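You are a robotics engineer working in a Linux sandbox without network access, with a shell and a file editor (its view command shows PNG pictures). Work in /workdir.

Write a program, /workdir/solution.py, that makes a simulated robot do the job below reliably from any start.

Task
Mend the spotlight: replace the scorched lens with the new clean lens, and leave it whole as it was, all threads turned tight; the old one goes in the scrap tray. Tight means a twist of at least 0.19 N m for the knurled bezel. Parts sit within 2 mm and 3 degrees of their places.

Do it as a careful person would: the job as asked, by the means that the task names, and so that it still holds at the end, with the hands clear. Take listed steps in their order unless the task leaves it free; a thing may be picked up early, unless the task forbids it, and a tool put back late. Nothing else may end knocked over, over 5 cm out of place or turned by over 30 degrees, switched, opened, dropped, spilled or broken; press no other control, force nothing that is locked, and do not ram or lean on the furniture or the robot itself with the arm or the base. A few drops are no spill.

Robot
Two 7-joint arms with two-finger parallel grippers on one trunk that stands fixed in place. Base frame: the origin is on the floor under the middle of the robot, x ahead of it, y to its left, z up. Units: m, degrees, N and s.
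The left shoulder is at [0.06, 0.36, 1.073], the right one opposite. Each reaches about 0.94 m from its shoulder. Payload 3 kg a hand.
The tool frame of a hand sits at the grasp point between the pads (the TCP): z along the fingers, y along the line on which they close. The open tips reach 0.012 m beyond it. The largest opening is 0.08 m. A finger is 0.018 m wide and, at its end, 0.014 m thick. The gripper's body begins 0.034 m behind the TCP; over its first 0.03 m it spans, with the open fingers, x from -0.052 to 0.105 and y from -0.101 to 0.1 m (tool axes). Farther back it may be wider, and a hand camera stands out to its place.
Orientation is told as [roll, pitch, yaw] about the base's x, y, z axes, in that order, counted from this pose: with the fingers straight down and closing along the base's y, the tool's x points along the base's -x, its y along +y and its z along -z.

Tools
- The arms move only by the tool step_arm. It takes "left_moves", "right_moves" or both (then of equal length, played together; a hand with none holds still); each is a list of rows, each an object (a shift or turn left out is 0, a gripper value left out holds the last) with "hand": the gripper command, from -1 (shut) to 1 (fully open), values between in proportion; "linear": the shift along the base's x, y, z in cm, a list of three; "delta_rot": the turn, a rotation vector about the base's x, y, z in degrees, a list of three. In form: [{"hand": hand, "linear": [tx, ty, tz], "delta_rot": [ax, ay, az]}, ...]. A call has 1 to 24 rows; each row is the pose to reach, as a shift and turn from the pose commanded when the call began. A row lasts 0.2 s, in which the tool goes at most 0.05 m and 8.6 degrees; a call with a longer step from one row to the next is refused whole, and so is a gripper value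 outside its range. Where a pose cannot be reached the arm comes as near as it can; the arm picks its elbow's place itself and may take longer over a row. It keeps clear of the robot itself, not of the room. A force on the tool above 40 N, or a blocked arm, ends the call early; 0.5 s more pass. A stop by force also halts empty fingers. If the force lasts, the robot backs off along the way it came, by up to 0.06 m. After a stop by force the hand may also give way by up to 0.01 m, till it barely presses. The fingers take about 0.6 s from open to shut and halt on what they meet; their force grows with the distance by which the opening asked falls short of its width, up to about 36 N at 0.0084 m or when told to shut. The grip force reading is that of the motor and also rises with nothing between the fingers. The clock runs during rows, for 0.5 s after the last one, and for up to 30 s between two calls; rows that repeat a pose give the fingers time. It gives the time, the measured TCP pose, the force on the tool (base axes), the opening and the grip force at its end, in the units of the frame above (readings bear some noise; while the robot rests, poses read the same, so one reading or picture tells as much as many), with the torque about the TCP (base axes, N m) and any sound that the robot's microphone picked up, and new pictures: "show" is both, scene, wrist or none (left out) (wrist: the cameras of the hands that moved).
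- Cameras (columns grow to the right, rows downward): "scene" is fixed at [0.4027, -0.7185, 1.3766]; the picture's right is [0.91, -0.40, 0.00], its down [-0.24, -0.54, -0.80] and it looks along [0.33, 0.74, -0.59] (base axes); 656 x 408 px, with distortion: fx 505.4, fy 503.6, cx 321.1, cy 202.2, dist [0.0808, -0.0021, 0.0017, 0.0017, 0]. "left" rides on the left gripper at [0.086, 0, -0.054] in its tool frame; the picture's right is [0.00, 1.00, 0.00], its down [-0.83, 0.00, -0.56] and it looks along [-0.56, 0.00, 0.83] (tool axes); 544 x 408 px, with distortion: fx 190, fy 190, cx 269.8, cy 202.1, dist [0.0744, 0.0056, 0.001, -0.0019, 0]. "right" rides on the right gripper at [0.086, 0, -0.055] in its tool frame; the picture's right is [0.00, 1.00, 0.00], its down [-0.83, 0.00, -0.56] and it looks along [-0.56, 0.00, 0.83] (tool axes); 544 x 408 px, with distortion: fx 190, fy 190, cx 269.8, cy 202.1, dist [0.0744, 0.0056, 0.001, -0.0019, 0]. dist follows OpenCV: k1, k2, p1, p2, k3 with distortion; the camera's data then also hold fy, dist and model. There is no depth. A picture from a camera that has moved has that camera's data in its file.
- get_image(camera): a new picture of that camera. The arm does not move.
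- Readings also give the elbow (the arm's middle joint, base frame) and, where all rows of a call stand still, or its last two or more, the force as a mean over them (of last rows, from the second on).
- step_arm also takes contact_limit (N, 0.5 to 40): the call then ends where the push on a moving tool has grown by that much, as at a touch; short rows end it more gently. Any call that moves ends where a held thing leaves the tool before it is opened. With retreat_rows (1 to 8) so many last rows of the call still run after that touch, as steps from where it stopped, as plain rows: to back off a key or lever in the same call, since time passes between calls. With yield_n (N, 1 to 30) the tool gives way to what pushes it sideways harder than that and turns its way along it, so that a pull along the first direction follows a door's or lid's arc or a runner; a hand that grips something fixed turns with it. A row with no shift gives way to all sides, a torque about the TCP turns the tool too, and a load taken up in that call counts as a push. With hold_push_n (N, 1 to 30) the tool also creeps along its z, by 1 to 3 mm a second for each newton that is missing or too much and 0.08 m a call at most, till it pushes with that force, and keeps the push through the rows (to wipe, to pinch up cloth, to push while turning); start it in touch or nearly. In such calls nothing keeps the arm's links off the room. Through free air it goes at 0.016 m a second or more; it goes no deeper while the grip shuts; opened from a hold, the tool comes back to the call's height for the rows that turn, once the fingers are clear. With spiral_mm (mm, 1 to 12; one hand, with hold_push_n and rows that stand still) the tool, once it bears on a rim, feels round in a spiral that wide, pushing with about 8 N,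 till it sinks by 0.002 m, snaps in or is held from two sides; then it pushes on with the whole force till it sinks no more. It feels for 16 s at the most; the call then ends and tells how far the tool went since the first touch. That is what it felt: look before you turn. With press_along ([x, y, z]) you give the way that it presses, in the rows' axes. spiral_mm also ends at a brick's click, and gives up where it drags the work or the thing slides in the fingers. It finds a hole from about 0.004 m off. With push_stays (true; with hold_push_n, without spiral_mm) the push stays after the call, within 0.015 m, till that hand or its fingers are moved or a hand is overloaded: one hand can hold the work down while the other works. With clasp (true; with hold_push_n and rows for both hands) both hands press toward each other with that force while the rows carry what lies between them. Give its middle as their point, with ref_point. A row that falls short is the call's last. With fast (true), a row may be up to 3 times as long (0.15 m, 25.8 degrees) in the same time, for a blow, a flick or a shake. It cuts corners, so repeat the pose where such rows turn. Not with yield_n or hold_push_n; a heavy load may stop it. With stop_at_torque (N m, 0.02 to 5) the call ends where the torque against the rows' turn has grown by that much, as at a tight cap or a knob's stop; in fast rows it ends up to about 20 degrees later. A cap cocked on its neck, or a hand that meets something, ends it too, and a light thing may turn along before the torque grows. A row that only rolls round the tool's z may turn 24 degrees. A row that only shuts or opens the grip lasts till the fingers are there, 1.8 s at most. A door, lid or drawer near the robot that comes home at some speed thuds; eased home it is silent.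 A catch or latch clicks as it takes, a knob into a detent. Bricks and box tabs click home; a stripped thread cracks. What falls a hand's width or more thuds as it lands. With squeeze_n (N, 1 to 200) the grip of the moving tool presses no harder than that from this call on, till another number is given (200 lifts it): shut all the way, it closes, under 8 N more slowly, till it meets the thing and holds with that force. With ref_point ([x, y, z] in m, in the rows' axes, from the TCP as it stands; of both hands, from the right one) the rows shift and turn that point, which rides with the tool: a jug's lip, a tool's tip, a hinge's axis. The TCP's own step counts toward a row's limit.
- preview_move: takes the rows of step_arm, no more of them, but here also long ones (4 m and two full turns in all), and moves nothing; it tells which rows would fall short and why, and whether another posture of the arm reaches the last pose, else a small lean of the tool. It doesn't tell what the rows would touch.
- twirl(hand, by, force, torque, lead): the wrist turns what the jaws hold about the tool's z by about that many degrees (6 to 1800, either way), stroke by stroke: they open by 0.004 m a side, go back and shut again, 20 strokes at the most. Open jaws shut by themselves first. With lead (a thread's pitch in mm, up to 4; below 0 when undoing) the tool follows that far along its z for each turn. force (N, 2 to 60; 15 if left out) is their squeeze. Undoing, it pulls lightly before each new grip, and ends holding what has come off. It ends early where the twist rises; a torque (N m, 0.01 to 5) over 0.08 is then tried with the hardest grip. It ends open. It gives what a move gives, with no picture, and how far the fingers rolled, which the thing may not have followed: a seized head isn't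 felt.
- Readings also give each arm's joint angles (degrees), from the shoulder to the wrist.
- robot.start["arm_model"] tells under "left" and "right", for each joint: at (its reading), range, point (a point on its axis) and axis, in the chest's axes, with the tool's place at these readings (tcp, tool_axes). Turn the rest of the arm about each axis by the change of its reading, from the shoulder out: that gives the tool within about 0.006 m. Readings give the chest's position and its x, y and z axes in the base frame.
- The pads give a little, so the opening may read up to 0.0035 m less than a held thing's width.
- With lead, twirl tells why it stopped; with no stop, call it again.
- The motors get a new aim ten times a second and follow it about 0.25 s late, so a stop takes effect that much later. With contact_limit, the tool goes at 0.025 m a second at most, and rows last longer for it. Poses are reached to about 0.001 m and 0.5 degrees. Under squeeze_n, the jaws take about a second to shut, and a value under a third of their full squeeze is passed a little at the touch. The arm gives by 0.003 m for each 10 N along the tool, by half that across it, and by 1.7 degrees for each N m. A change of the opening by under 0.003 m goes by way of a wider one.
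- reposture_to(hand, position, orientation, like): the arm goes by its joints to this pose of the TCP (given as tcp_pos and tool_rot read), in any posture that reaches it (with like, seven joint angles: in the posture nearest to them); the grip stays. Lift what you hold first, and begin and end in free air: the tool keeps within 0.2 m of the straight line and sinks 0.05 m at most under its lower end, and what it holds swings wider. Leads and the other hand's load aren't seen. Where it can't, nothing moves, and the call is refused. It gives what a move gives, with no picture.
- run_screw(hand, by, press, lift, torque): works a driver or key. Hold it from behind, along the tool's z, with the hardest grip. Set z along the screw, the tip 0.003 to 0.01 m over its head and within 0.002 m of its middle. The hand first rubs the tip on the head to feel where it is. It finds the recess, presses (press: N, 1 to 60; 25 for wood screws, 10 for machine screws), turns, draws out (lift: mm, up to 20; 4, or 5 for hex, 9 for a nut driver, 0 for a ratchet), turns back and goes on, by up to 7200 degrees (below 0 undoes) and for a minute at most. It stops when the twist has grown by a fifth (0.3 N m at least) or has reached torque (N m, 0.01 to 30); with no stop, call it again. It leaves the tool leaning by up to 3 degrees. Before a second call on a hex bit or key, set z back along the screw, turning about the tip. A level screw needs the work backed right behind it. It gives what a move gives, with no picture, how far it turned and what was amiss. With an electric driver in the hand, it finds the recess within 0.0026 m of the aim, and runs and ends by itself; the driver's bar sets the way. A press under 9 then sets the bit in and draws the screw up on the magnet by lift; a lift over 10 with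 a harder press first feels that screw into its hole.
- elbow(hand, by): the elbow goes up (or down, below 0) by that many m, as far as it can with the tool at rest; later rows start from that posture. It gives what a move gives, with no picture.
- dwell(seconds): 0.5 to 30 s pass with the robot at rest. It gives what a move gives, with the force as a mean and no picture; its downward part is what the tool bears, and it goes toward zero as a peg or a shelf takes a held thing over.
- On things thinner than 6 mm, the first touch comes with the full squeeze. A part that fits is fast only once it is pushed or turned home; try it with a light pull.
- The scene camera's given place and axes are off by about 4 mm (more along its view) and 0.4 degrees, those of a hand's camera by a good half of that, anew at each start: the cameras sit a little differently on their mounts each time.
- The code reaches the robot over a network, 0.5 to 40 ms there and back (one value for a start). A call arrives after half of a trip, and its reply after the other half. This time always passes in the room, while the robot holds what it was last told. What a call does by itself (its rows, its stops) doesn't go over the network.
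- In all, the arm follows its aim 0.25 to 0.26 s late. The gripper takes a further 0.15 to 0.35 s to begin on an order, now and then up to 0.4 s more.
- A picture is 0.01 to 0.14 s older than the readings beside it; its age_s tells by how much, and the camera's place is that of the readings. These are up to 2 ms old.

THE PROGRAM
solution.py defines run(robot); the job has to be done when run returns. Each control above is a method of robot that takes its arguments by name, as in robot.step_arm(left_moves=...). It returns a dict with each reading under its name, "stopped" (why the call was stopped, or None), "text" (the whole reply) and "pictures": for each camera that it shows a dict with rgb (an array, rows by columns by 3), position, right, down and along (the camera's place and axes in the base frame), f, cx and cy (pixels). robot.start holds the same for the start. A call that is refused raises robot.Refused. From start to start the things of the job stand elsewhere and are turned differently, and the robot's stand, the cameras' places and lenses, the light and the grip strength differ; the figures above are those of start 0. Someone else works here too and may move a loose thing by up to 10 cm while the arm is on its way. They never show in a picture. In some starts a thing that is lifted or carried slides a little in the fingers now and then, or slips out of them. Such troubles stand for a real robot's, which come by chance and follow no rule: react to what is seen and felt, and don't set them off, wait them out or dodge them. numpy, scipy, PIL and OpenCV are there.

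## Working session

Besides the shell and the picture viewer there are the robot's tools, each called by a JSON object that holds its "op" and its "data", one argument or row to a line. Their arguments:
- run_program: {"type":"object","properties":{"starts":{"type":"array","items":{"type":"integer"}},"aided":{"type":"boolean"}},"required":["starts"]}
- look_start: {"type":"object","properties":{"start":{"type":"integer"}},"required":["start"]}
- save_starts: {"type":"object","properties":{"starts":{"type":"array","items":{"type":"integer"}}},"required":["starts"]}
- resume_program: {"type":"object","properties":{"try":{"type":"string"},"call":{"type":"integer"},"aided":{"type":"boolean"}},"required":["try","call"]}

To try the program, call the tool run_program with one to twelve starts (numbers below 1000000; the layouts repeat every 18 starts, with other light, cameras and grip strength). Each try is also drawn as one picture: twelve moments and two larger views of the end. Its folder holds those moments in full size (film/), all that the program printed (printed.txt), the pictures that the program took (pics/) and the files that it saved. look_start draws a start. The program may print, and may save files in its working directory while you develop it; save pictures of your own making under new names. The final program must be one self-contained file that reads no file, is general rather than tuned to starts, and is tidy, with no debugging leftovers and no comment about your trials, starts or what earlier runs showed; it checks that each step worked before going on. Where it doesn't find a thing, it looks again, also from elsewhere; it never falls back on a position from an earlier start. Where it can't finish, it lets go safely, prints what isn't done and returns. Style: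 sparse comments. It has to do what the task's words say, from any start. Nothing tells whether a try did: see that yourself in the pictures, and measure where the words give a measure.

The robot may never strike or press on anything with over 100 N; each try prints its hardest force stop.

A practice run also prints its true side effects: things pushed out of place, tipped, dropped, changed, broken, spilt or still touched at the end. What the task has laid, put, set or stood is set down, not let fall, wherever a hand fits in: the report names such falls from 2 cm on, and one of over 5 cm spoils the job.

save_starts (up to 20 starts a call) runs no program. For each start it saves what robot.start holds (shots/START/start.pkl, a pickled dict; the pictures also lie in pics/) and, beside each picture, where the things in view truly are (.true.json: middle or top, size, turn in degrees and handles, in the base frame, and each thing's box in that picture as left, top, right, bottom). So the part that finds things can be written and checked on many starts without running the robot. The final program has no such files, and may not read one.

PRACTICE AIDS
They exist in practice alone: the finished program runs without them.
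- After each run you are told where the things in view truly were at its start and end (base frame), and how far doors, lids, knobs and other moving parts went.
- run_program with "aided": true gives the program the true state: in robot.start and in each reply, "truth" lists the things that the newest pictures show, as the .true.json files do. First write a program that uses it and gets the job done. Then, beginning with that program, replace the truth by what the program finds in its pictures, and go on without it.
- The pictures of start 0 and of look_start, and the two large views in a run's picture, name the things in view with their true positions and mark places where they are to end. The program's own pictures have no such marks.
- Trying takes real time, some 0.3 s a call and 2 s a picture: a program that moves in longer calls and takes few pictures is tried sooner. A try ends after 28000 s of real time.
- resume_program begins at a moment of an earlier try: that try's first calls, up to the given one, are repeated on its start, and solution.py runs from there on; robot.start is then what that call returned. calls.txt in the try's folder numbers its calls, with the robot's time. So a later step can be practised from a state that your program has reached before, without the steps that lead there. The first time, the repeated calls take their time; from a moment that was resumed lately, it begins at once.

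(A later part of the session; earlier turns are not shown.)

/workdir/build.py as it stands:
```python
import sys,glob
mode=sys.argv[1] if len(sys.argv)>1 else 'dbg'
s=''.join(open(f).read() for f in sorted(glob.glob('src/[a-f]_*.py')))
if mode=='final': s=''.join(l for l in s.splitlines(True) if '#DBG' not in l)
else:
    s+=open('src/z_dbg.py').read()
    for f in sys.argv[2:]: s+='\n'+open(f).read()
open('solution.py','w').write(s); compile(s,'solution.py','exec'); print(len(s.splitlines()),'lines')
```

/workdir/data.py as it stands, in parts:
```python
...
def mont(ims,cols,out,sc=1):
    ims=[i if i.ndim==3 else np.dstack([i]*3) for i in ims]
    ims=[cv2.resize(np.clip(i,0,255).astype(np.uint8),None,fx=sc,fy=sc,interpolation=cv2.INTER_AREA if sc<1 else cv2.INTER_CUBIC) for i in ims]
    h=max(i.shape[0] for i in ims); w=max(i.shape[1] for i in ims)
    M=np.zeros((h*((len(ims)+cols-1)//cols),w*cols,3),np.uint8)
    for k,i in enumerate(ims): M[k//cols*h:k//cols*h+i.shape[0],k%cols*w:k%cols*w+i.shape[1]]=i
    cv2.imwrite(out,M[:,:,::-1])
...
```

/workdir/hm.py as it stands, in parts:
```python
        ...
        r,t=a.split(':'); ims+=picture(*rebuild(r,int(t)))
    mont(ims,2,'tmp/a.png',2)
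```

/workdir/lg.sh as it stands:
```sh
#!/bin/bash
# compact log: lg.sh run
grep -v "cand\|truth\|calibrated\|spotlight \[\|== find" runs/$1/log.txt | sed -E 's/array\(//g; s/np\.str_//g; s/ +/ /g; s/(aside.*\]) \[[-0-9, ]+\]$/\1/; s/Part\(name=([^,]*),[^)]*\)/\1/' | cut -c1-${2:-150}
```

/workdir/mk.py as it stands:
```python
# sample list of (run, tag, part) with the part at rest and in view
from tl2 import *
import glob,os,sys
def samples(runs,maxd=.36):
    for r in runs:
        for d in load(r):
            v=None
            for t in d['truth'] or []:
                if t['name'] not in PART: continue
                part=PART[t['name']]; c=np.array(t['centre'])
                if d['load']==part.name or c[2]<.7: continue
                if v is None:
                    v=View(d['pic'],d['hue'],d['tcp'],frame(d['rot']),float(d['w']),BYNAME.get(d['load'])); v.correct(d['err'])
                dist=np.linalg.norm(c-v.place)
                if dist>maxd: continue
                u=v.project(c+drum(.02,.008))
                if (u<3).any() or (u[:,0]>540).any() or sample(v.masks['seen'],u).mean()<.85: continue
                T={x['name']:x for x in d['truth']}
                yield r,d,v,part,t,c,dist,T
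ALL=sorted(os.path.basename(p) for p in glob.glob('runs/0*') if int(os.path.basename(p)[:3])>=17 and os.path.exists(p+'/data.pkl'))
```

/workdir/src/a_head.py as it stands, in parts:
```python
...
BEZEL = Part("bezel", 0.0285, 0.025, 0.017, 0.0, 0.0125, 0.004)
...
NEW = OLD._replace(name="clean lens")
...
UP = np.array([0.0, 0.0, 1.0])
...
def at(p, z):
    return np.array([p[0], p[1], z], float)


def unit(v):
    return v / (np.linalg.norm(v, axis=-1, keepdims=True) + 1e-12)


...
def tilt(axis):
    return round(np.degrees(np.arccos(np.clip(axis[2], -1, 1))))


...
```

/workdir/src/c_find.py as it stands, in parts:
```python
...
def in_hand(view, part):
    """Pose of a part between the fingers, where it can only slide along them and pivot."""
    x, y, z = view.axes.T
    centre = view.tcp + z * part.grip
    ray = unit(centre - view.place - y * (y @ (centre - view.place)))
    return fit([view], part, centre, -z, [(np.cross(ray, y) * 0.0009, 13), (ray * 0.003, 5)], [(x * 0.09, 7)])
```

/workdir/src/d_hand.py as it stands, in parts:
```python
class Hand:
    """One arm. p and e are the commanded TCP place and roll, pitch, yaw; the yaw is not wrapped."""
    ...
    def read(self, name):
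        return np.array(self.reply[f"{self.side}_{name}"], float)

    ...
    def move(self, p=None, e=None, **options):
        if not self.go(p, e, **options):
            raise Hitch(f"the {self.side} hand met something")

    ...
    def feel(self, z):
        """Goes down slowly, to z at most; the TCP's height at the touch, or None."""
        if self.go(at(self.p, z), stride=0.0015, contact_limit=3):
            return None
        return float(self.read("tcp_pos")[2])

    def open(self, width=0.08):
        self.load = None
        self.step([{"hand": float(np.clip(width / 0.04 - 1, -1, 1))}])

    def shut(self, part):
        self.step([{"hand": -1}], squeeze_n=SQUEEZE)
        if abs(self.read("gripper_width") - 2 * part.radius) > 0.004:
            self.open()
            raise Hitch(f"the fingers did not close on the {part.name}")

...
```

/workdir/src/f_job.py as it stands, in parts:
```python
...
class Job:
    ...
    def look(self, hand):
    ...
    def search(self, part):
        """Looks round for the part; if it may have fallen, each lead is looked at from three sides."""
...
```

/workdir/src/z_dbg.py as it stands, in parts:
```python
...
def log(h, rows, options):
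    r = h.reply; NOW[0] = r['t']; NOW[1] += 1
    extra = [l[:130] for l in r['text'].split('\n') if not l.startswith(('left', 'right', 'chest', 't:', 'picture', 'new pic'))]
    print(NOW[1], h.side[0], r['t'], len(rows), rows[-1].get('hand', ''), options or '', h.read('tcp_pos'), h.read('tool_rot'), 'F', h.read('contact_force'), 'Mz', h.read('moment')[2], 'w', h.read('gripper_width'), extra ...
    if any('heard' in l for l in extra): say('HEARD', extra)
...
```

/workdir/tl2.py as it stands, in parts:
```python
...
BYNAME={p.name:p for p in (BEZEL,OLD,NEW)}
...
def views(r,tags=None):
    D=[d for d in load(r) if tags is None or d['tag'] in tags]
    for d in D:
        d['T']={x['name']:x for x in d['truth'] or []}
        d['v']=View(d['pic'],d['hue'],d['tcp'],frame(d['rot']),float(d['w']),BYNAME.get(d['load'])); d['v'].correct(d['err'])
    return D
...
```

```bash
cd /workdir && ./lg.sh 029_start94 170 | head -22; grep -n "cand bezel" runs/029_start94/log.txt | cut -c1-120 | tail -22; echo; sed -n '/^5[89] /,/^64 /p' runs/029_start94/moves.txt | cut -c1-260; echo; sed -n '/^66 /,/^70 /p' runs/029_start98/moves.txt | cut -c1-260
```

```text
[23 35.7] == take the bezel off
[62 96.0] aside bezel 1 [0.7 0.085 0.7563] [ 0. 0. 164.8174]
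[63 99.0] HITCH remove_bezel slip bezel [0.7008 0.0828 0.8276]
[67 106.1] leads bezel [([0.7266, 0.0402, 0.7559]), 1.88), ([ 0.9222, -0.1271, 0.7698]), 1.25), ([0.6696, 0.4193, 0.7659]), 0.95)]
[73 118.0] inspect bezel [0.7212 0.0392 0.7586] 3 0.55 0.64
[73 118.0] plan bezel 0 (51, 'right', [0.7217, 0.0402, 0.7593]), [ 0. , 38. , 141.1751]))
[85 137.3] right it bezel ()
[85 137.3] aside bezel 1 [0.7 0.085 0.7623] [ 0. 38. 174.8174]
[95 156.8] leads bezel [([0.7049, 0.0884, 0.7538]), 1.78), ([0.6805, 0.4372, 0.7668]), 0.99), ([0.9749, 0.0014, 0.7706]), 1.17)]
[101 168.2] inspect bezel [0.6997 0.0859 0.7559] 5 0.58 0.64
[101 168.2] plan bezel 0 (1, 'right', [0.7003, 0.0866, 0.7563]), [ 0. , 0. , 164.8995]))
[113 187.1] aside bezel 0 [0.7 0.085 0.7563] [ 0. 0. 164.8174]
[120 197.6] == put the scorched lens in the scrap tray
[120 197.6] plan scorched lens 0 (2, 'right', [ 0.7647, -0.0097, 0.8375]), [ 0. , 0. , 166.4404]))
[129 208.1] plan tray (5, 'right', [ 0.6925, -0.1775, 0.7635]), [ 0. , 0. , 176.1032]))
[136 219.9] == put the clean lens in
[136 219.9] plan clean lens 0 (81, 'left', [0.8762, 0.0812, 0.7625]), [ 0. , -28. , 1.1451]))
[142 233.2] plan clean lens 0 (83, 'left', [0.8801, 0.0898, 0.7625]), [ 0. , -28. , 1.7721]))
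[154 248.7] aside clean lens 0 [0.7 0.085 0.7655] [ 0. -28. -3.245]
[161 260.8] plan clean lens 0 (1, 'right', [0.6997, 0.0838, 0.7595]), [ 0. , 0. , -35.2463]))
[177 287.4] in hand clean lens [ 0.1503 -0.0011 0.191 ] 0 0.51
[182 294.6] seat clean lens -0.7 [ 0.6775 0.0509 -0.691 ]
82:[195 312.1]       cand bezel [1.075 0.145] 0.33 0.13 0.6
83:[195 312.1]       cand bezel [ 0.917  -0.0263  0.7523] 0.84 0.53 2.69
86:[197 314.0]       cand bezel [ 0.92   -0.0275] 0.87 0.53 2.73
87:[197 314.0]       cand bezel [1.045 0.12 ] 0.39 0.13 0.66
88:[197 314.0]       cand bezel [1.0775 0.145 ] 0.35 0.14 0.64
89:[197 314.0]       cand bezel [ 0.9525 -0.085 ] 0.35 0.01 0.37
90:[197 314.0]       cand bezel [ 0.9191 -0.0276  0.7523] 0.87 0.53 2.73
93:[199 315.9]       cand bezel [ 0.92   -0.0275] 0.86 0.53 2.71
94:[199 315.9]       cand bezel [1.045  0.1225] 0.39 0.13 0.66
95:[199 315.9]       cand bezel [1.0775 0.145 ] 0.36 0.14 0.65
96:[199 315.9]       cand bezel [ 0.9525 -0.085 ] 0.35 0.01 0.36
97:[199 315.9]       cand bezel [ 0.9191 -0.0277  0.7523] 0.86 0.53 2.71
100:[201 317.9]       cand bezel [ 0.92   -0.0275] 0.87 0.53 2.72
101:[201 317.9]       cand bezel [1.045  0.1225] 0.38 0.14 0.67
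102:[201 317.9]       cand bezel [1.0775 0.1475] 0.36 0.15 0.67
103:[201 317.9]       cand bezel [ 0.9525 -0.085 ] 0.35 0.02 0.38
104:[201 317.9]       cand bezel [ 0.9192 -0.0278  0.7523] 0.87 0.53 2.72
107:[203 319.9]       cand bezel [ 0.92   -0.0275] 0.87 0.53 2.73
108:[203 319.9]       cand bezel [1.045  0.1225] 0.39 0.14 0.67
109:[203 319.9]       cand bezel [1.0775 0.145 ] 0.36 0.15 0.67
110:[203 319.9]       cand bezel [ 0.9525 -0.0825] 0.34 0.02 0.38
111:[203 319.9]       cand bezel [ 0.9193 -0.0277  0.7523] 0.87 0.53 2.73

58 r 89.4 1   [ 0.765  -0.0095  0.8339] [  0.2   0.4 -43.5] F [ 0.7 -0.2 -0.4] Mz 0.02 w 0.0799 
59 r 91.1 1 -1 {'squeeze_n': 25} [ 0.7647 -0.0096  0.8338] [  0.2   0.5 -43.5] F [ 0.3 -0.6  1.3] Mz 0.0 w 0.0568 
60 r 93.1 7  {'stop_at_torque': 1.2} [ 0.7649 -0.0104  0.8342] [  0.1   0.1 109.1] F [ 0.3 -0.3  1.5] Mz -0.07 w 0.0568 
61 r 94.4 4  {'stop_at_torque': 1.2} [ 0.7651 -0.01    0.8343] [   0.     0.6 -163.3] F [2.8 2.2 0.4] Mz -0.02 w 0.0568 
62 r 96.0 5  {'contact_limit': 6} [ 0.765  -0.0101  0.8412] [   0.     0.5 -163.7] F [0.1 1.1 0.1] Mz 0.02 w 0.0568 
   aside bezel 1 [0.7    0.085  0.7563] [  0.       0.     164.8174] [-40, -37, -32, -27, -28, 218, -26, -32]
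63 r 99.0 9   [0.7008 0.0828 0.8276] [  0.    0.4 165.3] F [-0.4  0.  -0.5] Mz 0.02 w 0.0267 ['stopped in row 9 (right hand): the held thing left the tool; the commanded pose is now the measured one']
HITCH remove_bezel slip bezel [0.7008 0.0828 0.8276]
64 r 100.3 1 1.0  [0.7014 0.0819 0.8278] [  0.    0.5 165.3] F [-0.4  0.1 -0.7] Mz -0.02 w 0.0799 

66 r 95.8 7  {'stop_at_torque': 1.2} [ 0.765  -0.0095  0.8348] [ -0.1   0.  109.1] F [-1.2  2.  -0.1] Mz 0.04 w 0.0569 
67 r 97.1 4  {'stop_at_torque': 1.2} [ 0.7649 -0.0099  0.8348] [   0.1   -0.2 -163.5] F [-4.4 -0.2  0. ] Mz -0.01 w 0.0569 
68 r 98.6 5  {'contact_limit': 6} [ 0.7655 -0.0105  0.8416] [   0.1   -0.1 -164. ] F [ 0.6 -0.5 -0.9] Mz -0.02 w 0.0569 
   aside bezel 3 [ 0.79   -0.1275  0.7562] [ 0.      0.     67.6828] [-40, -11, -11, -14, -24, -8, -27, -30]
69 r 101.1 22   [ 0.7725 -0.0391  0.8755] [  0.1   0.  164.3] F [-0.2 -1.7  0.1] Mz 0.04 w 0.0038 ['stopped in row 8 (right hand): the held thing left the tool; the commanded pose is now the measured one']
HITCH remove_bezel slip bezel [ 0.7725 -0.0391  0.8755]
70 r 102.6 1 1.0  [ 0.7731 -0.0387  0.8756] [  0.    0.  164.3] F [-0.4 -0.2  0.2] Mz 0.05 w 0.0796 
```

```bash
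cd /workdir && sed -n '/^115 /,/^127 /p' runs/029_start101/moves.txt | cut -c1-300; echo; sed -n '/^110 /,/^121 /p' runs/029_start97/moves.txt | cut -c1-300
```

```text
115 l 163.0 5  {'contact_limit': 4} [0.7657 0.0907 0.8507] [ 0.1  0.  30.6] F [ 0.8  0.5 -0.6] Mz 0.01 w 0.0404 
116 l 163.7 1   [0.7657 0.0906 0.8507] [ 0.1  0.  30.6] F [ 0.4  1.1 -0.3] Mz -0.02 w 0.0404 
117 l 165.5 13  {'contact_limit': 3} [0.7655 0.0907 0.8437] [ 0.1  0.  30.6] F [0.2 0.1 0.1] Mz -0.03 w 0.0404 ["stopped in row 7 (left hand): the force on the tool changed by as much as was asked; the commanded pose now lies on the row's line"]
118 l 170.7 3  {'hold_push_n': 8, 'spiral_mm': 4} [0.7645 0.0902 0.8438] [-0.4 -0.7 31.4] F [1.5 0.1 1.3] Mz 0.01 w 0.0404 ['the left tool went since the first touch: [-0.0015, -0.0001, 0.0002]', 'stopped in row 3 (left hand): it sank and bears again, or is held from two sides; the commanded pose is
119 l 178.1 3  {'hold_push_n': 8, 'spiral_mm': 7} [0.7652 0.091  0.8438] [-0.5 -0.4 31.8] F [ 1.2 -0.9  0.5] Mz 0.03 w 0.0404 ['the left tool went since the first touch: [0.0002, 0.0008, 0.0001]', 'stopped in row 3 (left hand): it sank and bears again, or is held from two sides; the commanded pose i
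   seat clean lens 5.5 [-0.3062  0.3664  5.4929]
   aside clean lens 1 [0.68   0.17   0.7596] [ 0.      0.     -7.0267] [-36, -34, -34, -33, -32, -32, -3, -30]
120 l 181.1 10   [0.6796 0.1701 0.8178] [-0.1 -0.1 -6.9] F [-0.1 -0.3  0.4] Mz 0.0 w 0.0404 
121 l 182.0 2  {'show': 'wrist'} [0.6794 0.1703 0.8173] [ 0.   0.  -6.8] F [ 0.5  0.  -0.6] Mz 0.0 w 0.0404 
122 l 184.3 9  {'contact_limit': 4} [0.6802 0.1699 0.774 ] [ 0.   0.  -6.8] F [ 0.1  0.6 -0.2] Mz 0.0 w 0.0404 
123 l 186.3 20  {'contact_limit': 3} [0.6802 0.17   0.7656] [ 0.   0.  -6.8] F [ 0.6 -0.4 -0.1] Mz -0.04 w 0.0404 ["stopped in row 7 (left hand): the force on the tool changed by as much as was asked; the commanded pose now lies on the row's line"]
124 l 187.4 1 0.42000000000000015  [0.6803 0.1699 0.7655] [ 0.   0.  -6.8] F [0.4 0.  0.5] Mz 0.02 w 0.0565 
125 l 188.5 3   [0.6795 0.1697 0.8262] [ 0.   0.  -6.8] F [ 0.2 -0.6  0.4] Mz 0.01 w 0.0565 
126 l 189.4 2  {'show': 'wrist'} [0.6795 0.1696 0.8268] [ 0.   0.  -6.8] F [ 0.1 -0.1  0.4] Mz 0.0 w 0.0565 
      cand clean lens [0.68 0.17] 1.0 0.61 3.03
      cand clean lens [0.6802 0.17   0.7656] 1.0 0.61 3.03
HITCH fit_clean_lens Hitch('the clean lens does not go onto its seat')
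   plan clean lens 0 (0, 'left', array([0.6802, 0.1704, 0.7596]), array([ 0.    ,  0.    , -6.9844]))
127 l 190.6 2   [0.6804 0.1709 0.8748] [ 0.   0.  -6.8] F [ 1.1 -0.2 -0.8] Mz 0.01 w 0.0565 

110 l 158.9 1   [0.7655 0.0902 0.8502] [ 0.3  0.1 13.1] F [-0.3 -0.2 -0.5] Mz -0.01 w 0.0404 
111 l 160.9 13  {'contact_limit': 3} [0.7657 0.09   0.8439] [ 0.2  0.1 13.1] F [-0.2 -0.8 -0.2] Mz -0.02 w 0.0404 ["stopped in row 7 (left hand): the force on the tool changed by as much as was asked; the commanded pose now lies on the row's line"]
112 l 166.8 3  {'hold_push_n': 8, 'spiral_mm': 4} [0.7645 0.0899 0.844 ] [-0.1 -0.5 13.7] F [ 0.2 -0.6  1.9] Mz -0.03 w 0.0404 ['the left tool went since the first touch: [-0.0015, 0.0, 0.0002]', 'stopped in row 3 (left hand): it sank and bears again, or is held from two sides; the commanded pose is
113 l 172.7 3  {'hold_push_n': 8, 'spiral_mm': 7} [0.7644 0.0905 0.8433] [-0.5 -1.1 14.4] F [1.9 0.4 0.4] Mz 0.02 w 0.0404 ['the left tool went since the first touch: [-0.0006, 0.0004, 0.0001]', 'stopped in row 3 (left hand): it sank and bears again, or is held from two sides; the commanded pose is 
   seat clean lens 5.0 [-1.3801 -0.1921  4.956 ]
   aside clean lens 1 [0.67   0.15   0.7595] [  0.       0.     -18.9967] [-34, -33, -31, 315, -30, -27, -27, 2]
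114 l 175.7 10   [0.6703 0.15   0.817 ] [  0.   -0.1 -18.8] F [-0.5 -0.8  0.2] Mz -0.01 w 0.0404 
115 l 176.6 2  {'show': 'wrist'} [0.6705 0.15   0.8173] [  0.    0.1 -18.8] F [ 0.  -0.1 -0.7] Mz 0.0 w 0.0404 
116 l 179.0 9  {'contact_limit': 4} [0.6705 0.15   0.7739] [  0.    0.  -18.9] F [-0.9 -0.4 -0.1] Mz 0.03 w 0.0404 
117 l 181.2 20  {'contact_limit': 3} [0.6704 0.1499 0.7652] [  0.    0.1 -18.9] F [-0.7 -1.7  0.4] Mz 0.03 w 0.0404 ["stopped in row 8 (left hand): the force on the tool changed by as much as was asked; the commanded pose now lies on the row's line"]
118 l 182.3 1 0.42000000000000015  [0.6704 0.1499 0.7652] [  0.    0.1 -18.9] F [ 0.  -0.5  0.4] Mz 0.01 w 0.0562 
119 l 183.4 3   [0.6698 0.1503 0.8246] [  0.    0.1 -18.9] F [ 0.1  0.1 -0.5] Mz 0.01 w 0.0562 
120 l 184.3 2  {'show': 'wrist'} [0.67   0.1502 0.8249] [  0.    0.1 -18.9] F [1.  0.3 0.2] Mz 0.0 w 0.0562 
      cand clean lens [0.67 0.15] 1.0 0.62 3.03
      cand clean lens [0.6704 0.1499 0.7652] 1.0 0.62 3.03
HITCH fit_clean_lens Hitch('the clean lens does not go onto its seat')
   plan clean lens 0 (0, 'left', array([0.6709, 0.1512, 0.7595]), array([  0.    ,   0.    , -18.8688]))
121 l 185.6 2   [0.6698 0.151  0.8751] [  0.    0.1 -18.8] F [-1.   0.1  0.2] Mz -0.01 w 0.0562 
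```

```bash
cd /workdir && sed -n '/^101 /,/^122 /p' runs/029_start94/moves.txt | cut -c1-230; grep -h "in hand" runs/029_start101/log.txt runs/029_start97/log.txt
```

```text
101 r 168.2 2  {'show': 'wrist'} [0.689  0.0786 0.9595] [   0.2    0.1 -155.3] F [-1.2  0.5  0.3] Mz 0.02 w 0.073 
      inspect bezel [0.6997 0.0859 0.7559] 5 0.58 0.64
   plan bezel 0 (1, 'right', array([0.7003, 0.0866, 0.7563]), array([  0.    ,   0.    , 164.8995]))
102 r 172.1 6   [0.7006 0.0868 0.8745] [  0.   -0.2 164.9] F [0.1 0.3 1.4] Mz -0.01 w 0.073 
103 r 173.3 1 0.9750000000000001  [0.7006 0.087  0.8747] [  0.   -0.1 164.9] F [ 0.4 -0.6 -0.7] Mz -0.01 w 0.0791 
104 r 174.2 2  {'show': 'wrist'} [0.7006 0.087  0.8747] [  0.   -0.1 164.9] F [ 0.3 -0.6 -0.7] Mz -0.01 w 0.0791 
      cand bezel [0.7    0.0875] 1.0 0.53 2.85
      cand bezel [0.7003 0.0866 0.7523] 1.0 0.53 2.85
105 r 175.1 1   [0.7006 0.087  0.8747] [  0.   -0.1 164.9] F [ 0.6 -0.2  0. ] Mz 0.01 w 0.0791 
106 r 178.6 15  {'contact_limit': 4} [0.6998 0.0875 0.8007] [  0.   -0.1 165. ] F [-0.9  0.2 -0.4] Mz -0.02 w 0.0791 
107 r 179.6 2  {'show': 'wrist'} [0.6999 0.0873 0.8008] [  0.   -0.1 164.9] F [ 0.6 -0.4  0.7] Mz 0.02 w 0.0791 
      cand bezel [0.7    0.0875] 1.0 0.49 2.78
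      cand bezel [0.56   0.0975] 0.3 0.1 0.5
      cand bezel [0.7002 0.0873 0.7523] 1.0 0.49 2.78
108 r 180.4 1   [0.6999 0.0873 0.8007] [  0.   -0.1 164.9] F [ 0.  -0.3  0.2] Mz -0.01 w 0.0791 
109 r 181.1 1   [0.7011 0.0863 0.8008] [  0.   -0.1 164.9] F [0.4 0.5 0. ] Mz 0.03 w 0.0791 
110 r 181.9 1   [0.7    0.0869 0.8017] [  0.   -0.1 164.9] F [-1.3  0.2  1.1] Mz -0.04 w 0.0791 
111 r 184.4 10  {'contact_limit': 4} [0.7    0.0871 0.7568] [  0.   -0.1 164.9] F [ 1.3 -0.8 -0.6] Mz -0.01 w 0.0791 
112 r 185.2 1   [0.7001 0.087  0.7568] [  0.   -0.1 164.9] F [1.  0.  1.1] Mz 0.0 w 0.0791 
113 r 187.1 1 -1 {'squeeze_n': 25} [0.7002 0.087  0.7571] [  0.1  -0.1 164.9] F [-0.5 -0.2  1.9] Mz -0.01 w 0.0582 
   aside bezel 0 [0.7    0.085  0.7563] [  0.       0.     164.8174] [-41, -37, -37, -29, -30, -2, -27, -33]
114 r 188.4 2   [0.7001 0.0854 0.782 ] [  0.   -0.1 164.9] F [-0.3 -0.5 -0.6] Mz 0.0 w 0.0582 
115 r 189.4 2  {'show': 'wrist'} [0.6999 0.0855 0.7818] [  0.   -0.1 164.9] F [ 0.1  1.1 -0.4] Mz 0.0 w 0.0582 
116 r 190.2 1  {'contact_limit': 4} [0.7    0.0855 0.7818] [  0.   -0.1 164.9] F [-0.2 -0.5 -1.1] Mz 0.03 w 0.0582 
117 r 194.6 24  {'contact_limit': 3} [0.7003 0.0851 0.7569] [  0.   -0.1 164.9] F [-0.1 -0.1  0.1] Mz 0.0 w 0.0586 ["stopped in row 19 (right hand): the force on the tool changed by as much as was asked; the commanded pose now lie
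118 r 195.5 1 0.8250000000000002  [0.7003 0.085  0.7568] [  0.1  -0.1 164.9] F [-0.2 -0.2  0.2] Mz 0.02 w 0.0737 
119 r 196.6 3   [0.6999 0.085  0.8166] [  0.   -0.1 164.9] F [-0.4 -0.4 -0.5] Mz 0.0 w 0.0737 
120 r 197.6 2  {'show': 'wrist'} [0.6999 0.0854 0.8169] [  0.   -0.1 164.9] F [ 0.3 -0.3  0. ] Mz -0.01 w 0.0737 
      cand bezel [0.52   0.1775] 0.31 0.07 0.45
      cand bezel [ 0.5525 -0.0925] 0.3 0.05 0.41
      cand bezel [0.7003 0.0851 0.7569] -1.0 0.0 -0.19
== put the scorched lens in the scrap tray
   plan scorched lens 0 (2, 'right', array([ 0.7647, -0.0097,  0.8375]), array([  0.    ,   0.    , 166.4404]))
121 r 199.0 3   [0.6995 0.0848 0.8745] [  0.   -0.1 164.9] F [ 0.1  0.5 -0.7] Mz -0.01 w 0.0737 
122 r 200.1 3   [ 0.7642 -0.0087  0.8743] [ -0.1  -0.2 166.3] F [-0.8  0.  -0.7] Mz 0.02 w 0.0737 
[112 159.3]    in hand clean lens [0.5597 0.0022 0.7072] 0 0.51
[144 211.3]    in hand clean lens [0.5629 0.0141 0.7152] 1 0.51
[176 252.5]    in hand bezel [ 0.178  -0.0052  0.2561] 0 0.57
[103 152.3]    in hand clean lens [0.6752 0.0053 0.8452] 0 0.5
[134 203.4]    in hand clean lens [ 0.5165 -0.0159  0.6516] 0 0.52
[167 246.3]    in hand bezel [-0.2165 -0.0049 -0.3112] 0 0.59
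```

```bash
cd /workdir && cat mont.py data.py | head -30; python - <<'EOF'
from mk import *
D=views('029_start94',range(100,160))
print([d['tag'] for d in D])
ims=[]
for d in D[:9]:
    im=d['pic']['rgb'].copy(); cv2.putText(im,str(d['tag']),(10,30),0,1,(255,0,0),2); ims.append(im)
mont(ims,3,'tmp/a.png',1)
EOF
```

```text
import sys
from PIL import Image
out=sys.argv[1]; cols=int(sys.argv[2]); sc=float(sys.argv[3]); fs=sys.argv[4:]
ims=[Image.open(f).convert('RGB') for f in fs]
ims=[i.resize((int(i.width*sc),int(i.height*sc)),Image.LANCZOS) for i in ims]
w=max(i.width for i in ims); h=max(i.height for i in ims)
im=Image.new('RGB',(w*cols,h*((len(ims)+cols-1)//cols)))
for k,i in enumerate(ims): im.paste(i,((k%cols)*w,(k//cols)*h))
im.save(out)
import pickle,cv2,numpy as np,glob
def load(run):
    D=pickle.load(open(f'runs/{run}/data.pkl','rb'))
    for d in D: d['pic']['rgb']=cv2.imdecode(d['pic']['rgb'],1)
    return D
def mont(ims,cols,out,sc=1):
    ims=[i if i.ndim==3 else np.dstack([i]*3) for i in ims]
    ims=[cv2.resize(np.clip(i,0,255).astype(np.uint8),None,fx=sc,fy=sc,interpolation=cv2.INTER_AREA if sc<1 else cv2.INTER_CUBIC) for i in ims]
    h=max(i.shape[0] for i in ims); w=max(i.shape[1] for i in ims)
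    M=np.zeros((h*((len(ims)+cols-1)//cols),w*cols,3),np.uint8)
    for k,i in enumerate(ims): M[k//cols*h:k//cols*h+i.shape[0],k%cols*w:k%cols*w+i.shape[1]]=i
    cv2.imwrite(out,M[:,:,::-1])
RUNS=['013_start13']+[f'014_start{s}' for s in (4,5,16,19,24,27)]
[101, 104, 107, 115, 120, 131, 136, 142, 145, 148, 156]
```

View /workdir/tmp/a.png

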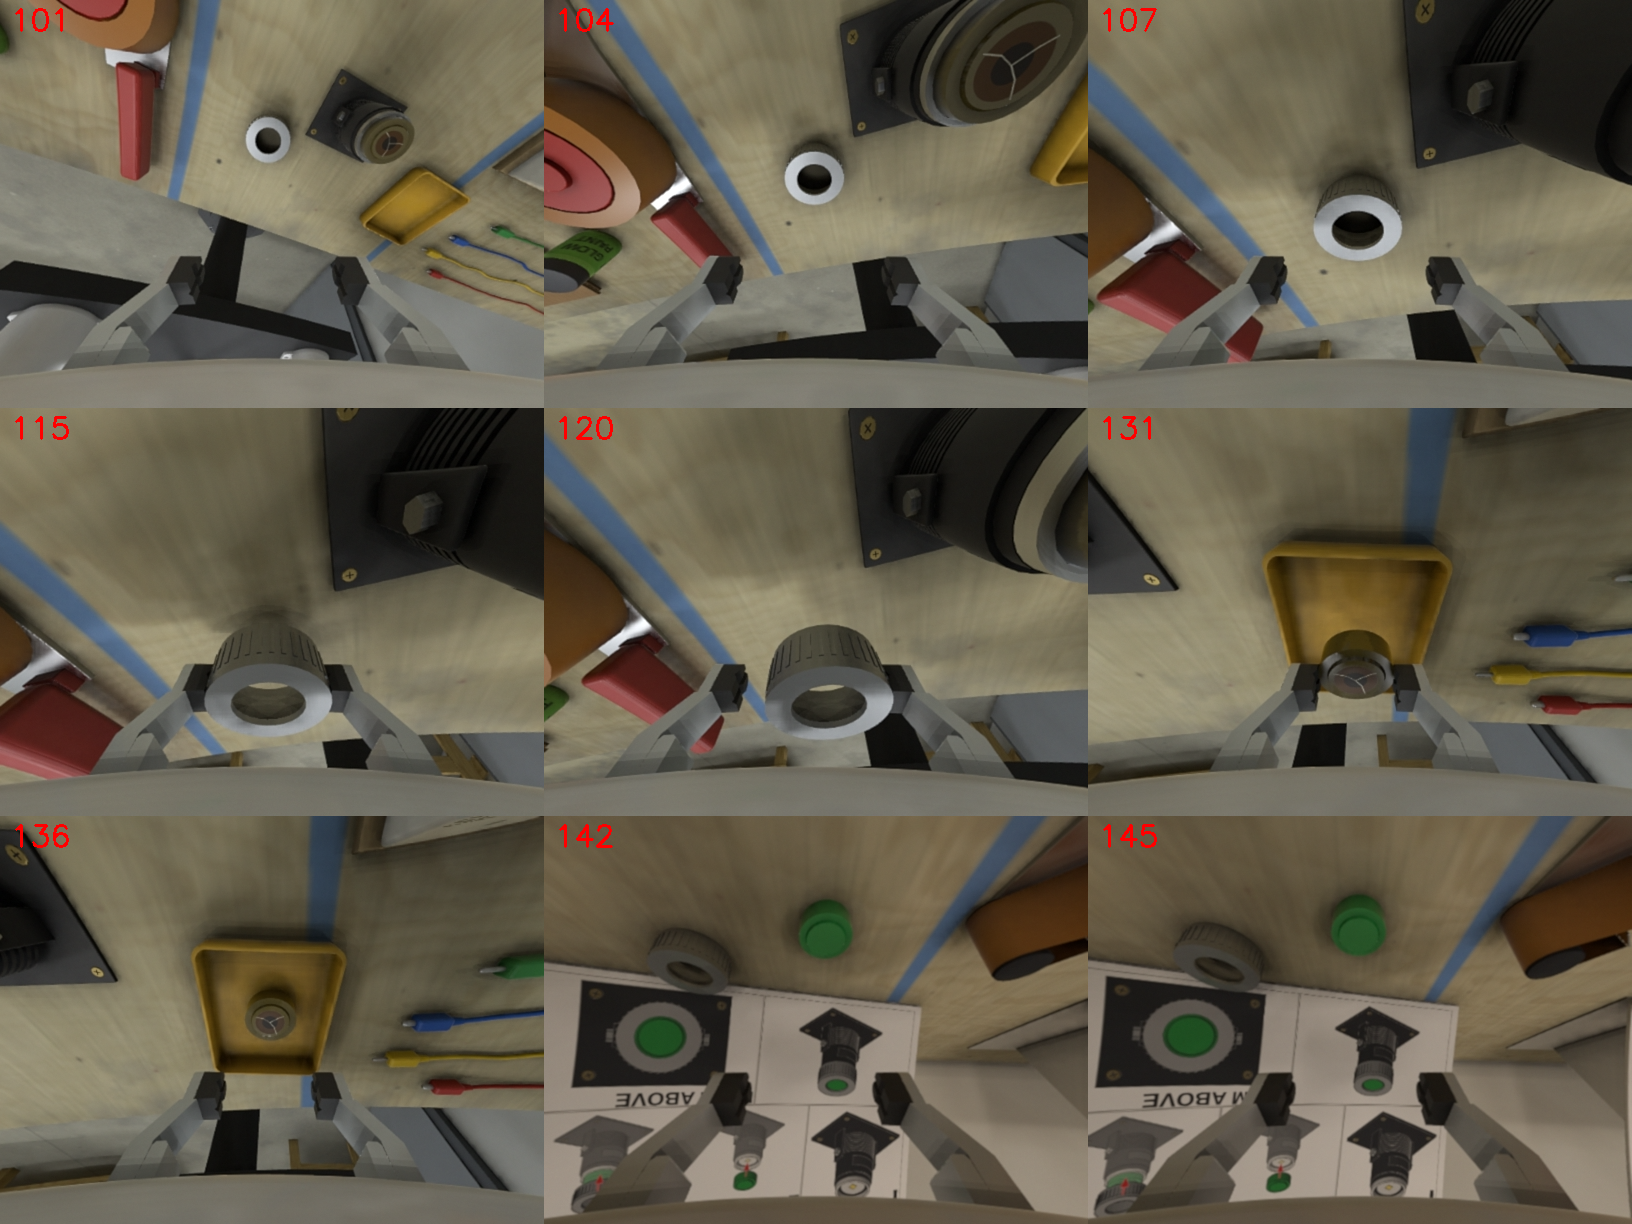

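```bash
cd /workdir && python - <<'EOF'
from mk import *
D=views('029_start94',[115,120])
mont([d['pic']['rgb'][190:360,150:400] for d in D],2,'tmp/a.png',3)
import re,glob
for f in sorted(glob.glob('runs/02[2-9]*/moves.txt')+glob.glob('runs/01[89]*/moves.txt')):
    L=[l for l in open(f) if re.match(r'\d+ [lr] ',l)]
    w=[float(re.search(r' w (\S+)',l)[1]) for l in L]
    out=[]
    for k,l in enumerate(L[1:-3],1):
        if re.match(r'\d+ [lr] \S+ 1 0\.8',l) and .05<w[k-1]<.062: out.append((round(w[k-2],4),round(w[k-1],4)))
    print(f.split('/')[1][-7:],out,end='; ')
EOF
echo; sed -n 115,124p runs/029_start94/calls.txt | cut -c1-200; grep -n "" runs/029_start94/calls.txt | head -3 | cut -c1-200
```

```text
start22 [(0.0567, 0.0567)]; start27 [(0.058, 0.058)]; start36 [(0.0579, 0.0579)]; start37 [(0.0582, 0.0582)]; start38 [(0.0571, 0.0571), (0.0577, 0.0577)]; start39 [(0.0568, 0.0568)]; start41 [(0.0567, 0.0567)]; start42 [(0.0569, 0.0569)]; start43 [(0.0571, 0.0571)]; start52 [(0.0567, 0.0567)]; start62 [(0.0571, 0.0571), (0.0567, 0.0567), (0.0584, 0.0584)]; start63 [(0.0574, 0.0574), (0.0573, 0.0573)]; start64 [(0.057, 0.057), (0.0584, 0.0584), (0.0582, 0.0582)]; start65 [(0.0567, 0.0567), (0.0585, 0.0585)]; start66 [(0.0588, 0.0588), (0.0587, 0.0587)]; start67 [(0.0565, 0.0565), (0.0579, 0.0579), (0.0583, 0.0583)]; start68 []; start69 [(0.0566, 0.0566), (0.0567, 0.0567)]; start66 [(0.057, 0.057), (0.0573, 0.0573)]; start67 [(0.057, 0.057), (0.0567, 0.0567), (0.0568, 0.0568), (0.0569, 0.0569)]; start68 []; start69 [(0.0567, 0.0567), (0.0565, 0.0565), (0.0568, 0.0568), (0.0583, 0.0583), (0.0572, 0.0572)]; start72 [(0.0575, 0.0575)]; start73 [(0.0579, 0.0579)]; start74 [(0.057, 0.057)]; start75 [(0.0568, 0.0568)]; start76 [(0.0568, 0.0568)]; start77 [(0.0568, 0.0568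)]; start78 [(0.0567, 0.0567)]; start79 [(0.0569, 0.0569)]; start80 [(0.0565, 0.0565)]; start81 [(0.0578, 0.0578)]; start82 [(0.0571, 0.0571)]; start83 [(0.0574, 0.0574)]; start84 [(0.0565, 0.0565)]; start85 [(0.0572, 0.0571)]; start86 [(0.0568, 0.0568)]; start87 [(0.057, 0.057)]; start88 [(0.0566, 0.0566)]; start89 [(0.058, 0.058)]; tart100 [(0.0572, 0.0572)]; tart101 [(0.0566, 0.0566)]; start90 [(0.0577, 0.0577)]; start91 [(0.0584, 0.0584)]; start92 [(0.057, 0.057)]; start93 [(0.0567, 0.0567), (0.0586, 0.0586)]; start94 [(0.0572, 0.0572), (0.0582, 0.0586)]; start95 [(0.0565, 0.0565)]; start96 [(0.0565, 0.0565)]; start97 [(0.0569, 0.0569)]; start98 []; start99 [(0.0577, 0.0577)]; 
115 189.4 s step_arm
116 190.2 s step_arm
117 194.6 s step_arm
118 195.5 s step_arm
119 196.6 s step_arm
120 197.6 s step_arm
121 199.0 s step_arm
122 200.1 s step_arm
123 201.3 s step_arm
124 202.0 s step_arm
1:1 1.4 s step_arm
2:2 2.7 s step_arm
3:3 3.6 s step_arm
```

View /workdir/tmp/a.png

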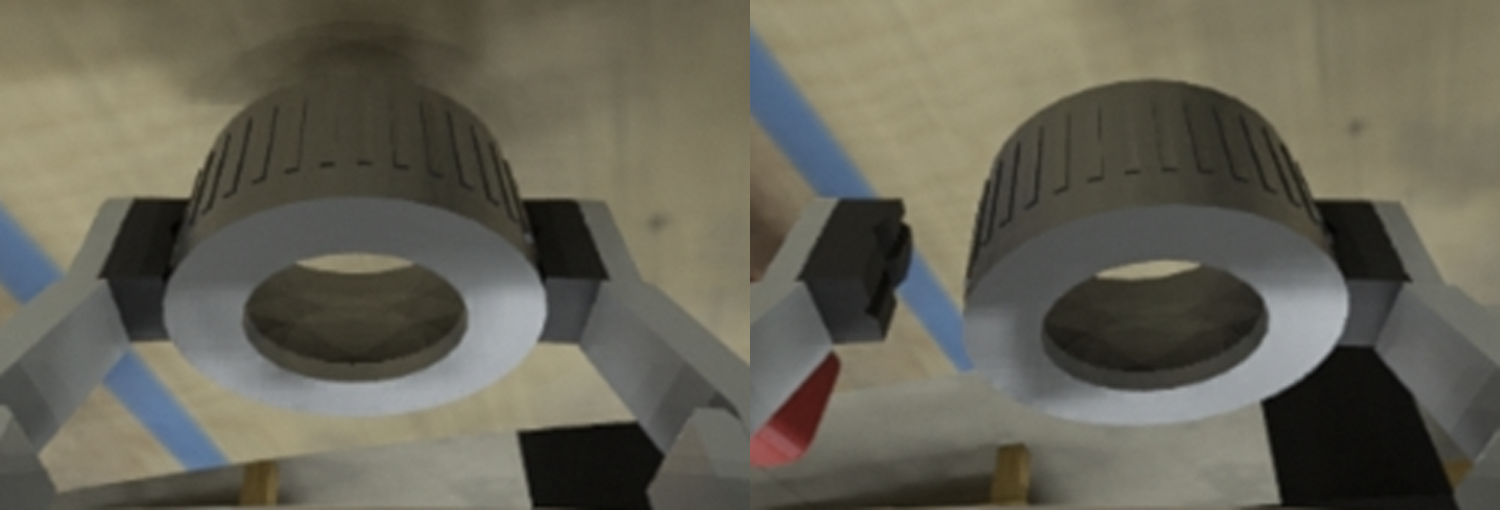

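```bash
cd /workdir && cat > x_stuck.py <<'EOF'
def run(robot):
    h = Hand(robot, "right"); h.e[:2] = 0
    place = h.p.copy()
    def check(name):
        h.move(place + UP * 0.04, stride=0.02); h.look()
        b = [t for t in h.reply['truth'] if t['name'] == 'knurled bezel'][0]
        print(name, b['centre'], b['tilt'], h.read('gripper_width'), h.read('contact_force'))
        return b['centre'][2] > 0.76
    def down():
        z = h.feel(place[2] - 0.003); print('  touch', z)
    h.open(0.073)
    if not check('plain'): return
    down(); print('  force', h.read('contact_force'))
    if not check('pressed'): return
    down(); h.shut(BEZEL); print('  w', h.read('gripper_width')); h.open(0.073)
    if not check('regripped'): return
    down(); h.move(at(h.p, place[2] - 0.003), stride=0.001); print('  force', h.read('contact_force'))
    if not check('pushed past'): return
EOF
python build.py dbg x_stuck.py
```

```text
1226 lines
```

{"op": "resume_program", "data": {
  "try": "029_start94",
  "call": 117,
  "aided": true
}}

```text
start 94: the program ran to its end; ended at 218 s after 13 calls; force stops 0; side effects: none; picture: runs/030_start94/film.png
truly, at the start (base frame, m): clean lens middle [0.878, 0.083, 0.749], turned -73.0 degrees; knurled bezel middle [0.765, -0.01, 0.825], turned -90.0 degrees; scorched lens middle [0.765, -0.01, 0.827], turned -90.0 degrees; scrap top [0.691, -0.176, 0.744], turned -96.0 degrees; yellow plug middle [0.629, -0.302, 0.746], turned -90.0 degrees; red plug middle [0.585, -0.359, 0.746], turned -90.0 degrees; blue plug middle [0.673, -0.314, 0.746], turned -90.0 degrees; glow paint jar middle [0.67, 0.38, 0.767], turned -90.0 degrees; scrap tray middle [0.691, -0.176, 0.752], turned -96.0 degrees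; red tape gun middle [0.734, 0.256, 0.769], turned 2.0 degrees; green plug middle [0.717, -0.352, 0.746], turned -90.0 degrees
truly, at the end (base frame, m): clean lens middle [0.878, 0.083, 0.749], turned -73.0 degrees; knurled bezel middle [0.704, 0.091, 0.753], turned 41.0 degrees; scorched lens middle [0.765, -0.01, 0.827], turned -90.0 degrees; scrap top [0.691, -0.176, 0.744], turned -96.0 degrees; red tape gun middle [0.734, 0.256, 0.769], turned 2.0 degrees; scrap tray middle [0.691, -0.176, 0.752], turned -96.0 degrees; glow paint jar middle [0.67, 0.38, 0.767], turned -90.0 degrees; cobweb pack middle [0.77, 0.38, 0.758], turned -2.0 degrees; marking tape roll middle [0.87, 0.38, 0.752], turned 0.0 degrees; spotlight leaflet middle [1.063, 0.008, 0.873], turned -100.0 degrees; wall kit carton back bottom flap middle [0.626, 0.55, 0.751], turned to 0.0 degrees (shut 90.0, open 0.0); wall kit carton right bottom flap middle [0.63, 0.52, 0.744], turned to -0.0 degrees (shut 90.0, open 0.0); yellow plug middle [0.629, -0.302, 0.746], turned -90.0 degrees; blue plug middle [0.673, -0.314, 0.746], turned -90.0 degrees; wall kit carton right wall middle [0.715, 0.52, 0.744], turned to 2.0 degrees (shut 90.0, open 0.0); wall kit carton back wall middle [0.715, 0.55, 0.751], turned to 178.0 degrees (shut 90.0, open 0.0)
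truly, parts that move: wall kit carton right bottom flap turns from 90 (shut) to 0 (open) degrees: -0 at the start, -0 to -0 on the way, -0 at the end; wall kit carton right wall turns from 90 (shut) to 0 (open) degrees: 2 at the start, 2 to 2 on the way, 2 at the end; wall kit carton back bottom flap turns from 90 (shut) to 0 (open) degrees: 0 at the start, 0 to 0 on the way, 0 at the end; wall kit carton back wall turns from 90 (shut) to 0 (open) degrees: 178 at the start, 178 to 178 on the way, 178 at the end; wall kit carton front bottom flap turns from 90 (shut) to 0 (open) degrees: 0 at the start, 0 to 0 on the way, 0 at the end
plain [0.699, 0.078, 0.794] 3 0.0734 [ 0.3 -0.4 -0.8]
  touch 0.7571
  force [-0.3  0.3 -0.9]
pressed [0.699, 0.078, 0.794] 3 0.0734 [-0.3 -0.6 -1.1]
  touch 0.7568
  w 0.0585
regripped [0.704, 0.091, 0.753] 0 0.0725 [ 0.3 -0.1  0.1]
```

```bash
cd /workdir; python - <<'EOF'
from mk import *
ims=[]
for r,tags in (('029_start101',[112,121,144]),('029_start97',[103,115,134])):
    for d in views(r,tags):
        p=in_hand(d['v'],NEW); v=d['v']
        print(r,d['tag'],1000*v.axes.T@(p.centre-v.tcp-v.axes[:,2]*NEW.grip),tilt(p.axis),round(p.score,2))
        ims.append(d['pic']['rgb'][190:340,180:370])
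mont(ims,3,'tmp/a.png',2.5)
EOF
sed -n '/^10[89] /,/^116 /p' runs/029_start101/moves.txt | cut -c1-150;  sed -n '/^10[01] /,/^110 /p' runs/029_start97/moves.txt | cut -c1-150
```

```text
029_start101 112 [0.7195 0.     0.5807] 0 0.51
029_start101 121 [-0.551  -0.      7.0234] 1 0.54
029_start101 144 [ 1.46   -0.      0.0095] 1 0.51
029_start97 103 [0.4736 0.     1.0062] 0 0.5
029_start97 115 [0.0674 0.     5.8698] 0 0.56
029_start97 134 [ 1.0758 -0.      0.2086] 0 0.52
108 l 153.1 10  {'contact_limit': 4} [0.6333 0.1557 0.7599] [ 0.2  0.  30.6] F [-0.4  0.1 -0.1] Mz -0.02 w 0.0628 
109 l 153.8 1   [0.6332 0.1557 0.7599] [ 0.2  0.  30.6] F [-0.4 -0.6  0.5] Mz 0.02 w 0.0628 
110 l 155.7 1 -1 {'squeeze_n': 25} [0.6332 0.1557 0.76  ] [ 0.2  0.  30.6] F [-0.1  0.  -0.4] Mz 0.0 w 0.0409 
111 l 158.4 11   [0.7631 0.0902 0.8751] [ 0.2  0.1 30.6] F [-0.3  0.1  0.5] Mz -0.01 w 0.0409 
112 l 159.3 2  {'show': 'wrist'} [0.7632 0.0901 0.8748] [ 0.2  0.  30.6] F [ 0.1  0.1 -0.1] Mz 0.03 w 0.0409 
   in hand clean lens [0.5597 0.0022 0.7072] 0 0.51
113 l 160.3 1   [0.7646 0.091  0.8753] [ 0.1  0.  30.6] F [-0.3 -0.7  0.4] Mz 0.0 w 0.0409 
114 l 161.0 1   [0.7655 0.0909 0.875 ] [ 0.2  0.  30.6] F [ 0.2  0.  -0.6] Mz -0.05 w 0.0409 
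115 l 163.0 5  {'contact_limit': 4} [0.7657 0.0907 0.8507] [ 0.1  0.  30.6] F [ 0.8  0.5 -0.6] Mz 0.01 w 0.0404 
116 l 163.7 1   [0.7657 0.0906 0.8507] [ 0.1  0.  30.6] F [ 0.4  1.1 -0.3] Mz -0.02 w 0.0404 
100 l 147.1 1   [0.6629 0.0554 0.7598] [ 0.1  0.  13.2] F [ 0.  -0.2 -0.2] Mz 0.03 w 0.0627 
101 l 149.0 1 -1 {'squeeze_n': 25} [0.6629 0.0554 0.7599] [ 0.1  0.  13.2] F [-0.2  0.  -0.1] Mz -0.03 w 0.0405 
102 l 151.4 9   [0.7657 0.0901 0.874 ] [ 0.2  0.2 13.1] F [ 0.5 -0.6 -0.7] Mz -0.03 w 0.0405 
103 l 152.3 2  {'show': 'wrist'} [0.7654 0.0902 0.874 ] [ 0.2  0.1 13.1] F [-0.9  0.3 -0.3] Mz 0.01 w 0.0405 
   in hand clean lens [0.6752 0.0053 0.8452] 0 0.5
104 l 153.3 1   [0.7654 0.0902 0.874 ] [ 0.2  0.1 13.1] F [-0.3  0.  -0.3] Mz 0.0 w 0.0405 
105 l 154.0 1   [0.7663 0.09   0.8747] [ 0.2  0.1 13.1] F [ 1.   1.  -0.4] Mz -0.02 w 0.0406 
106 l 155.2 1   [0.7657 0.0912 0.8757] [ 0.2  0.1 13.1] F [ 0.  -1.  -0.1] Mz -0.01 w 0.0404 
107 l 156.8 5  {'contact_limit': 4} [0.7658 0.0911 0.8514] [ 0.2  0.1 13.1] F [ 0.2 -0.5 -0.7] Mz 0.0 w 0.0404 
108 l 157.5 1   [0.7658 0.0911 0.8514] [ 0.2  0.1 13.1] F [-0.4 -0.4 -0.7] Mz 0.0 w 0.0404 
109 l 158.2 1   [0.766  0.0913 0.8503] [ 0.3  0.1 13.1] F [-0.5 -0.1  0.4] Mz 0.02 w 0.0404 
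110 l 158.9 1   [0.7655 0.0902 0.8502] [ 0.3  0.1 13.1] F [-0.3 -0.2 -0.5] Mz -0.01 w 0.0404 
```

View /workdir/tmp/a.png

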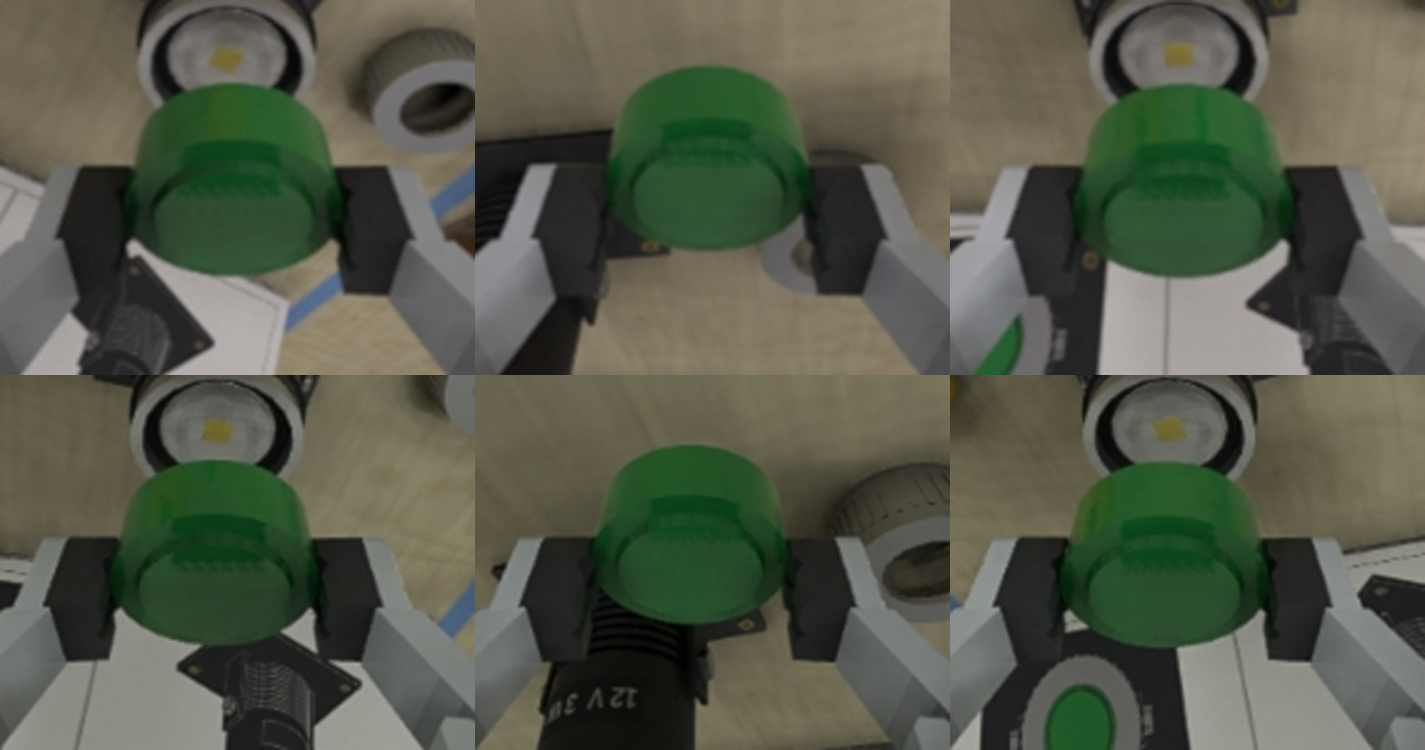

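```bash
cd /workdir && cat > t24.py <<'EOF'
from mk import *
import re
R={}
for r in sorted(os.listdir('runs')):
    if r[:3] not in ('018','019','026','027','028','029'): continue
    tags=[int(m[1]) for m in re.finditer(r'\[(\d+) \S+\]\s+in hand',open(f'runs/{r}/log.txt').read())]
    for d in views(r,tags):
        part=BYNAME[d['load']]; v=d['v']; p=in_hand(v,part)
        s=p.centre-v.tcp-v.axes[:,2]*part.grip; ray=unit(p.centre-v.place); t=1000*v.axes.T@s
        R.setdefault(part.name,[]).append((1000*s@ray,t[0],t[2],tilt(p.axis)))
for k,a in R.items():
    a=np.array(a); ok=np.abs(a[:,2])<3
    print(k,len(a),'mean',a[ok].mean(0).round(2),'sd',a[ok].std(0).round(2),'min',a[ok].min(0).round(1),'max',a[ok].max(0).round(1)); print(a[~ok].round(1))
EOF
python t24.py
```

```text
clean lens 45 mean [0.21 0.13 0.51 0.65] sd [1.15 1.01 0.7  0.71] min [-2.4 -2.9 -1.1  0. ] max [3.5 2.1 2.5 2. ]
[[ 5.  -0.9  7.   0. ]
 [ 4.4 -0.3  6.4  1. ]]
bezel 41 mean [0.13 0.07 0.32 0.2 ] sd [0.68 0.54 0.62 0.4 ] min [-1.4 -1.4 -0.7  0. ] max [2.8 1.2 2.8 1. ]
[]
```

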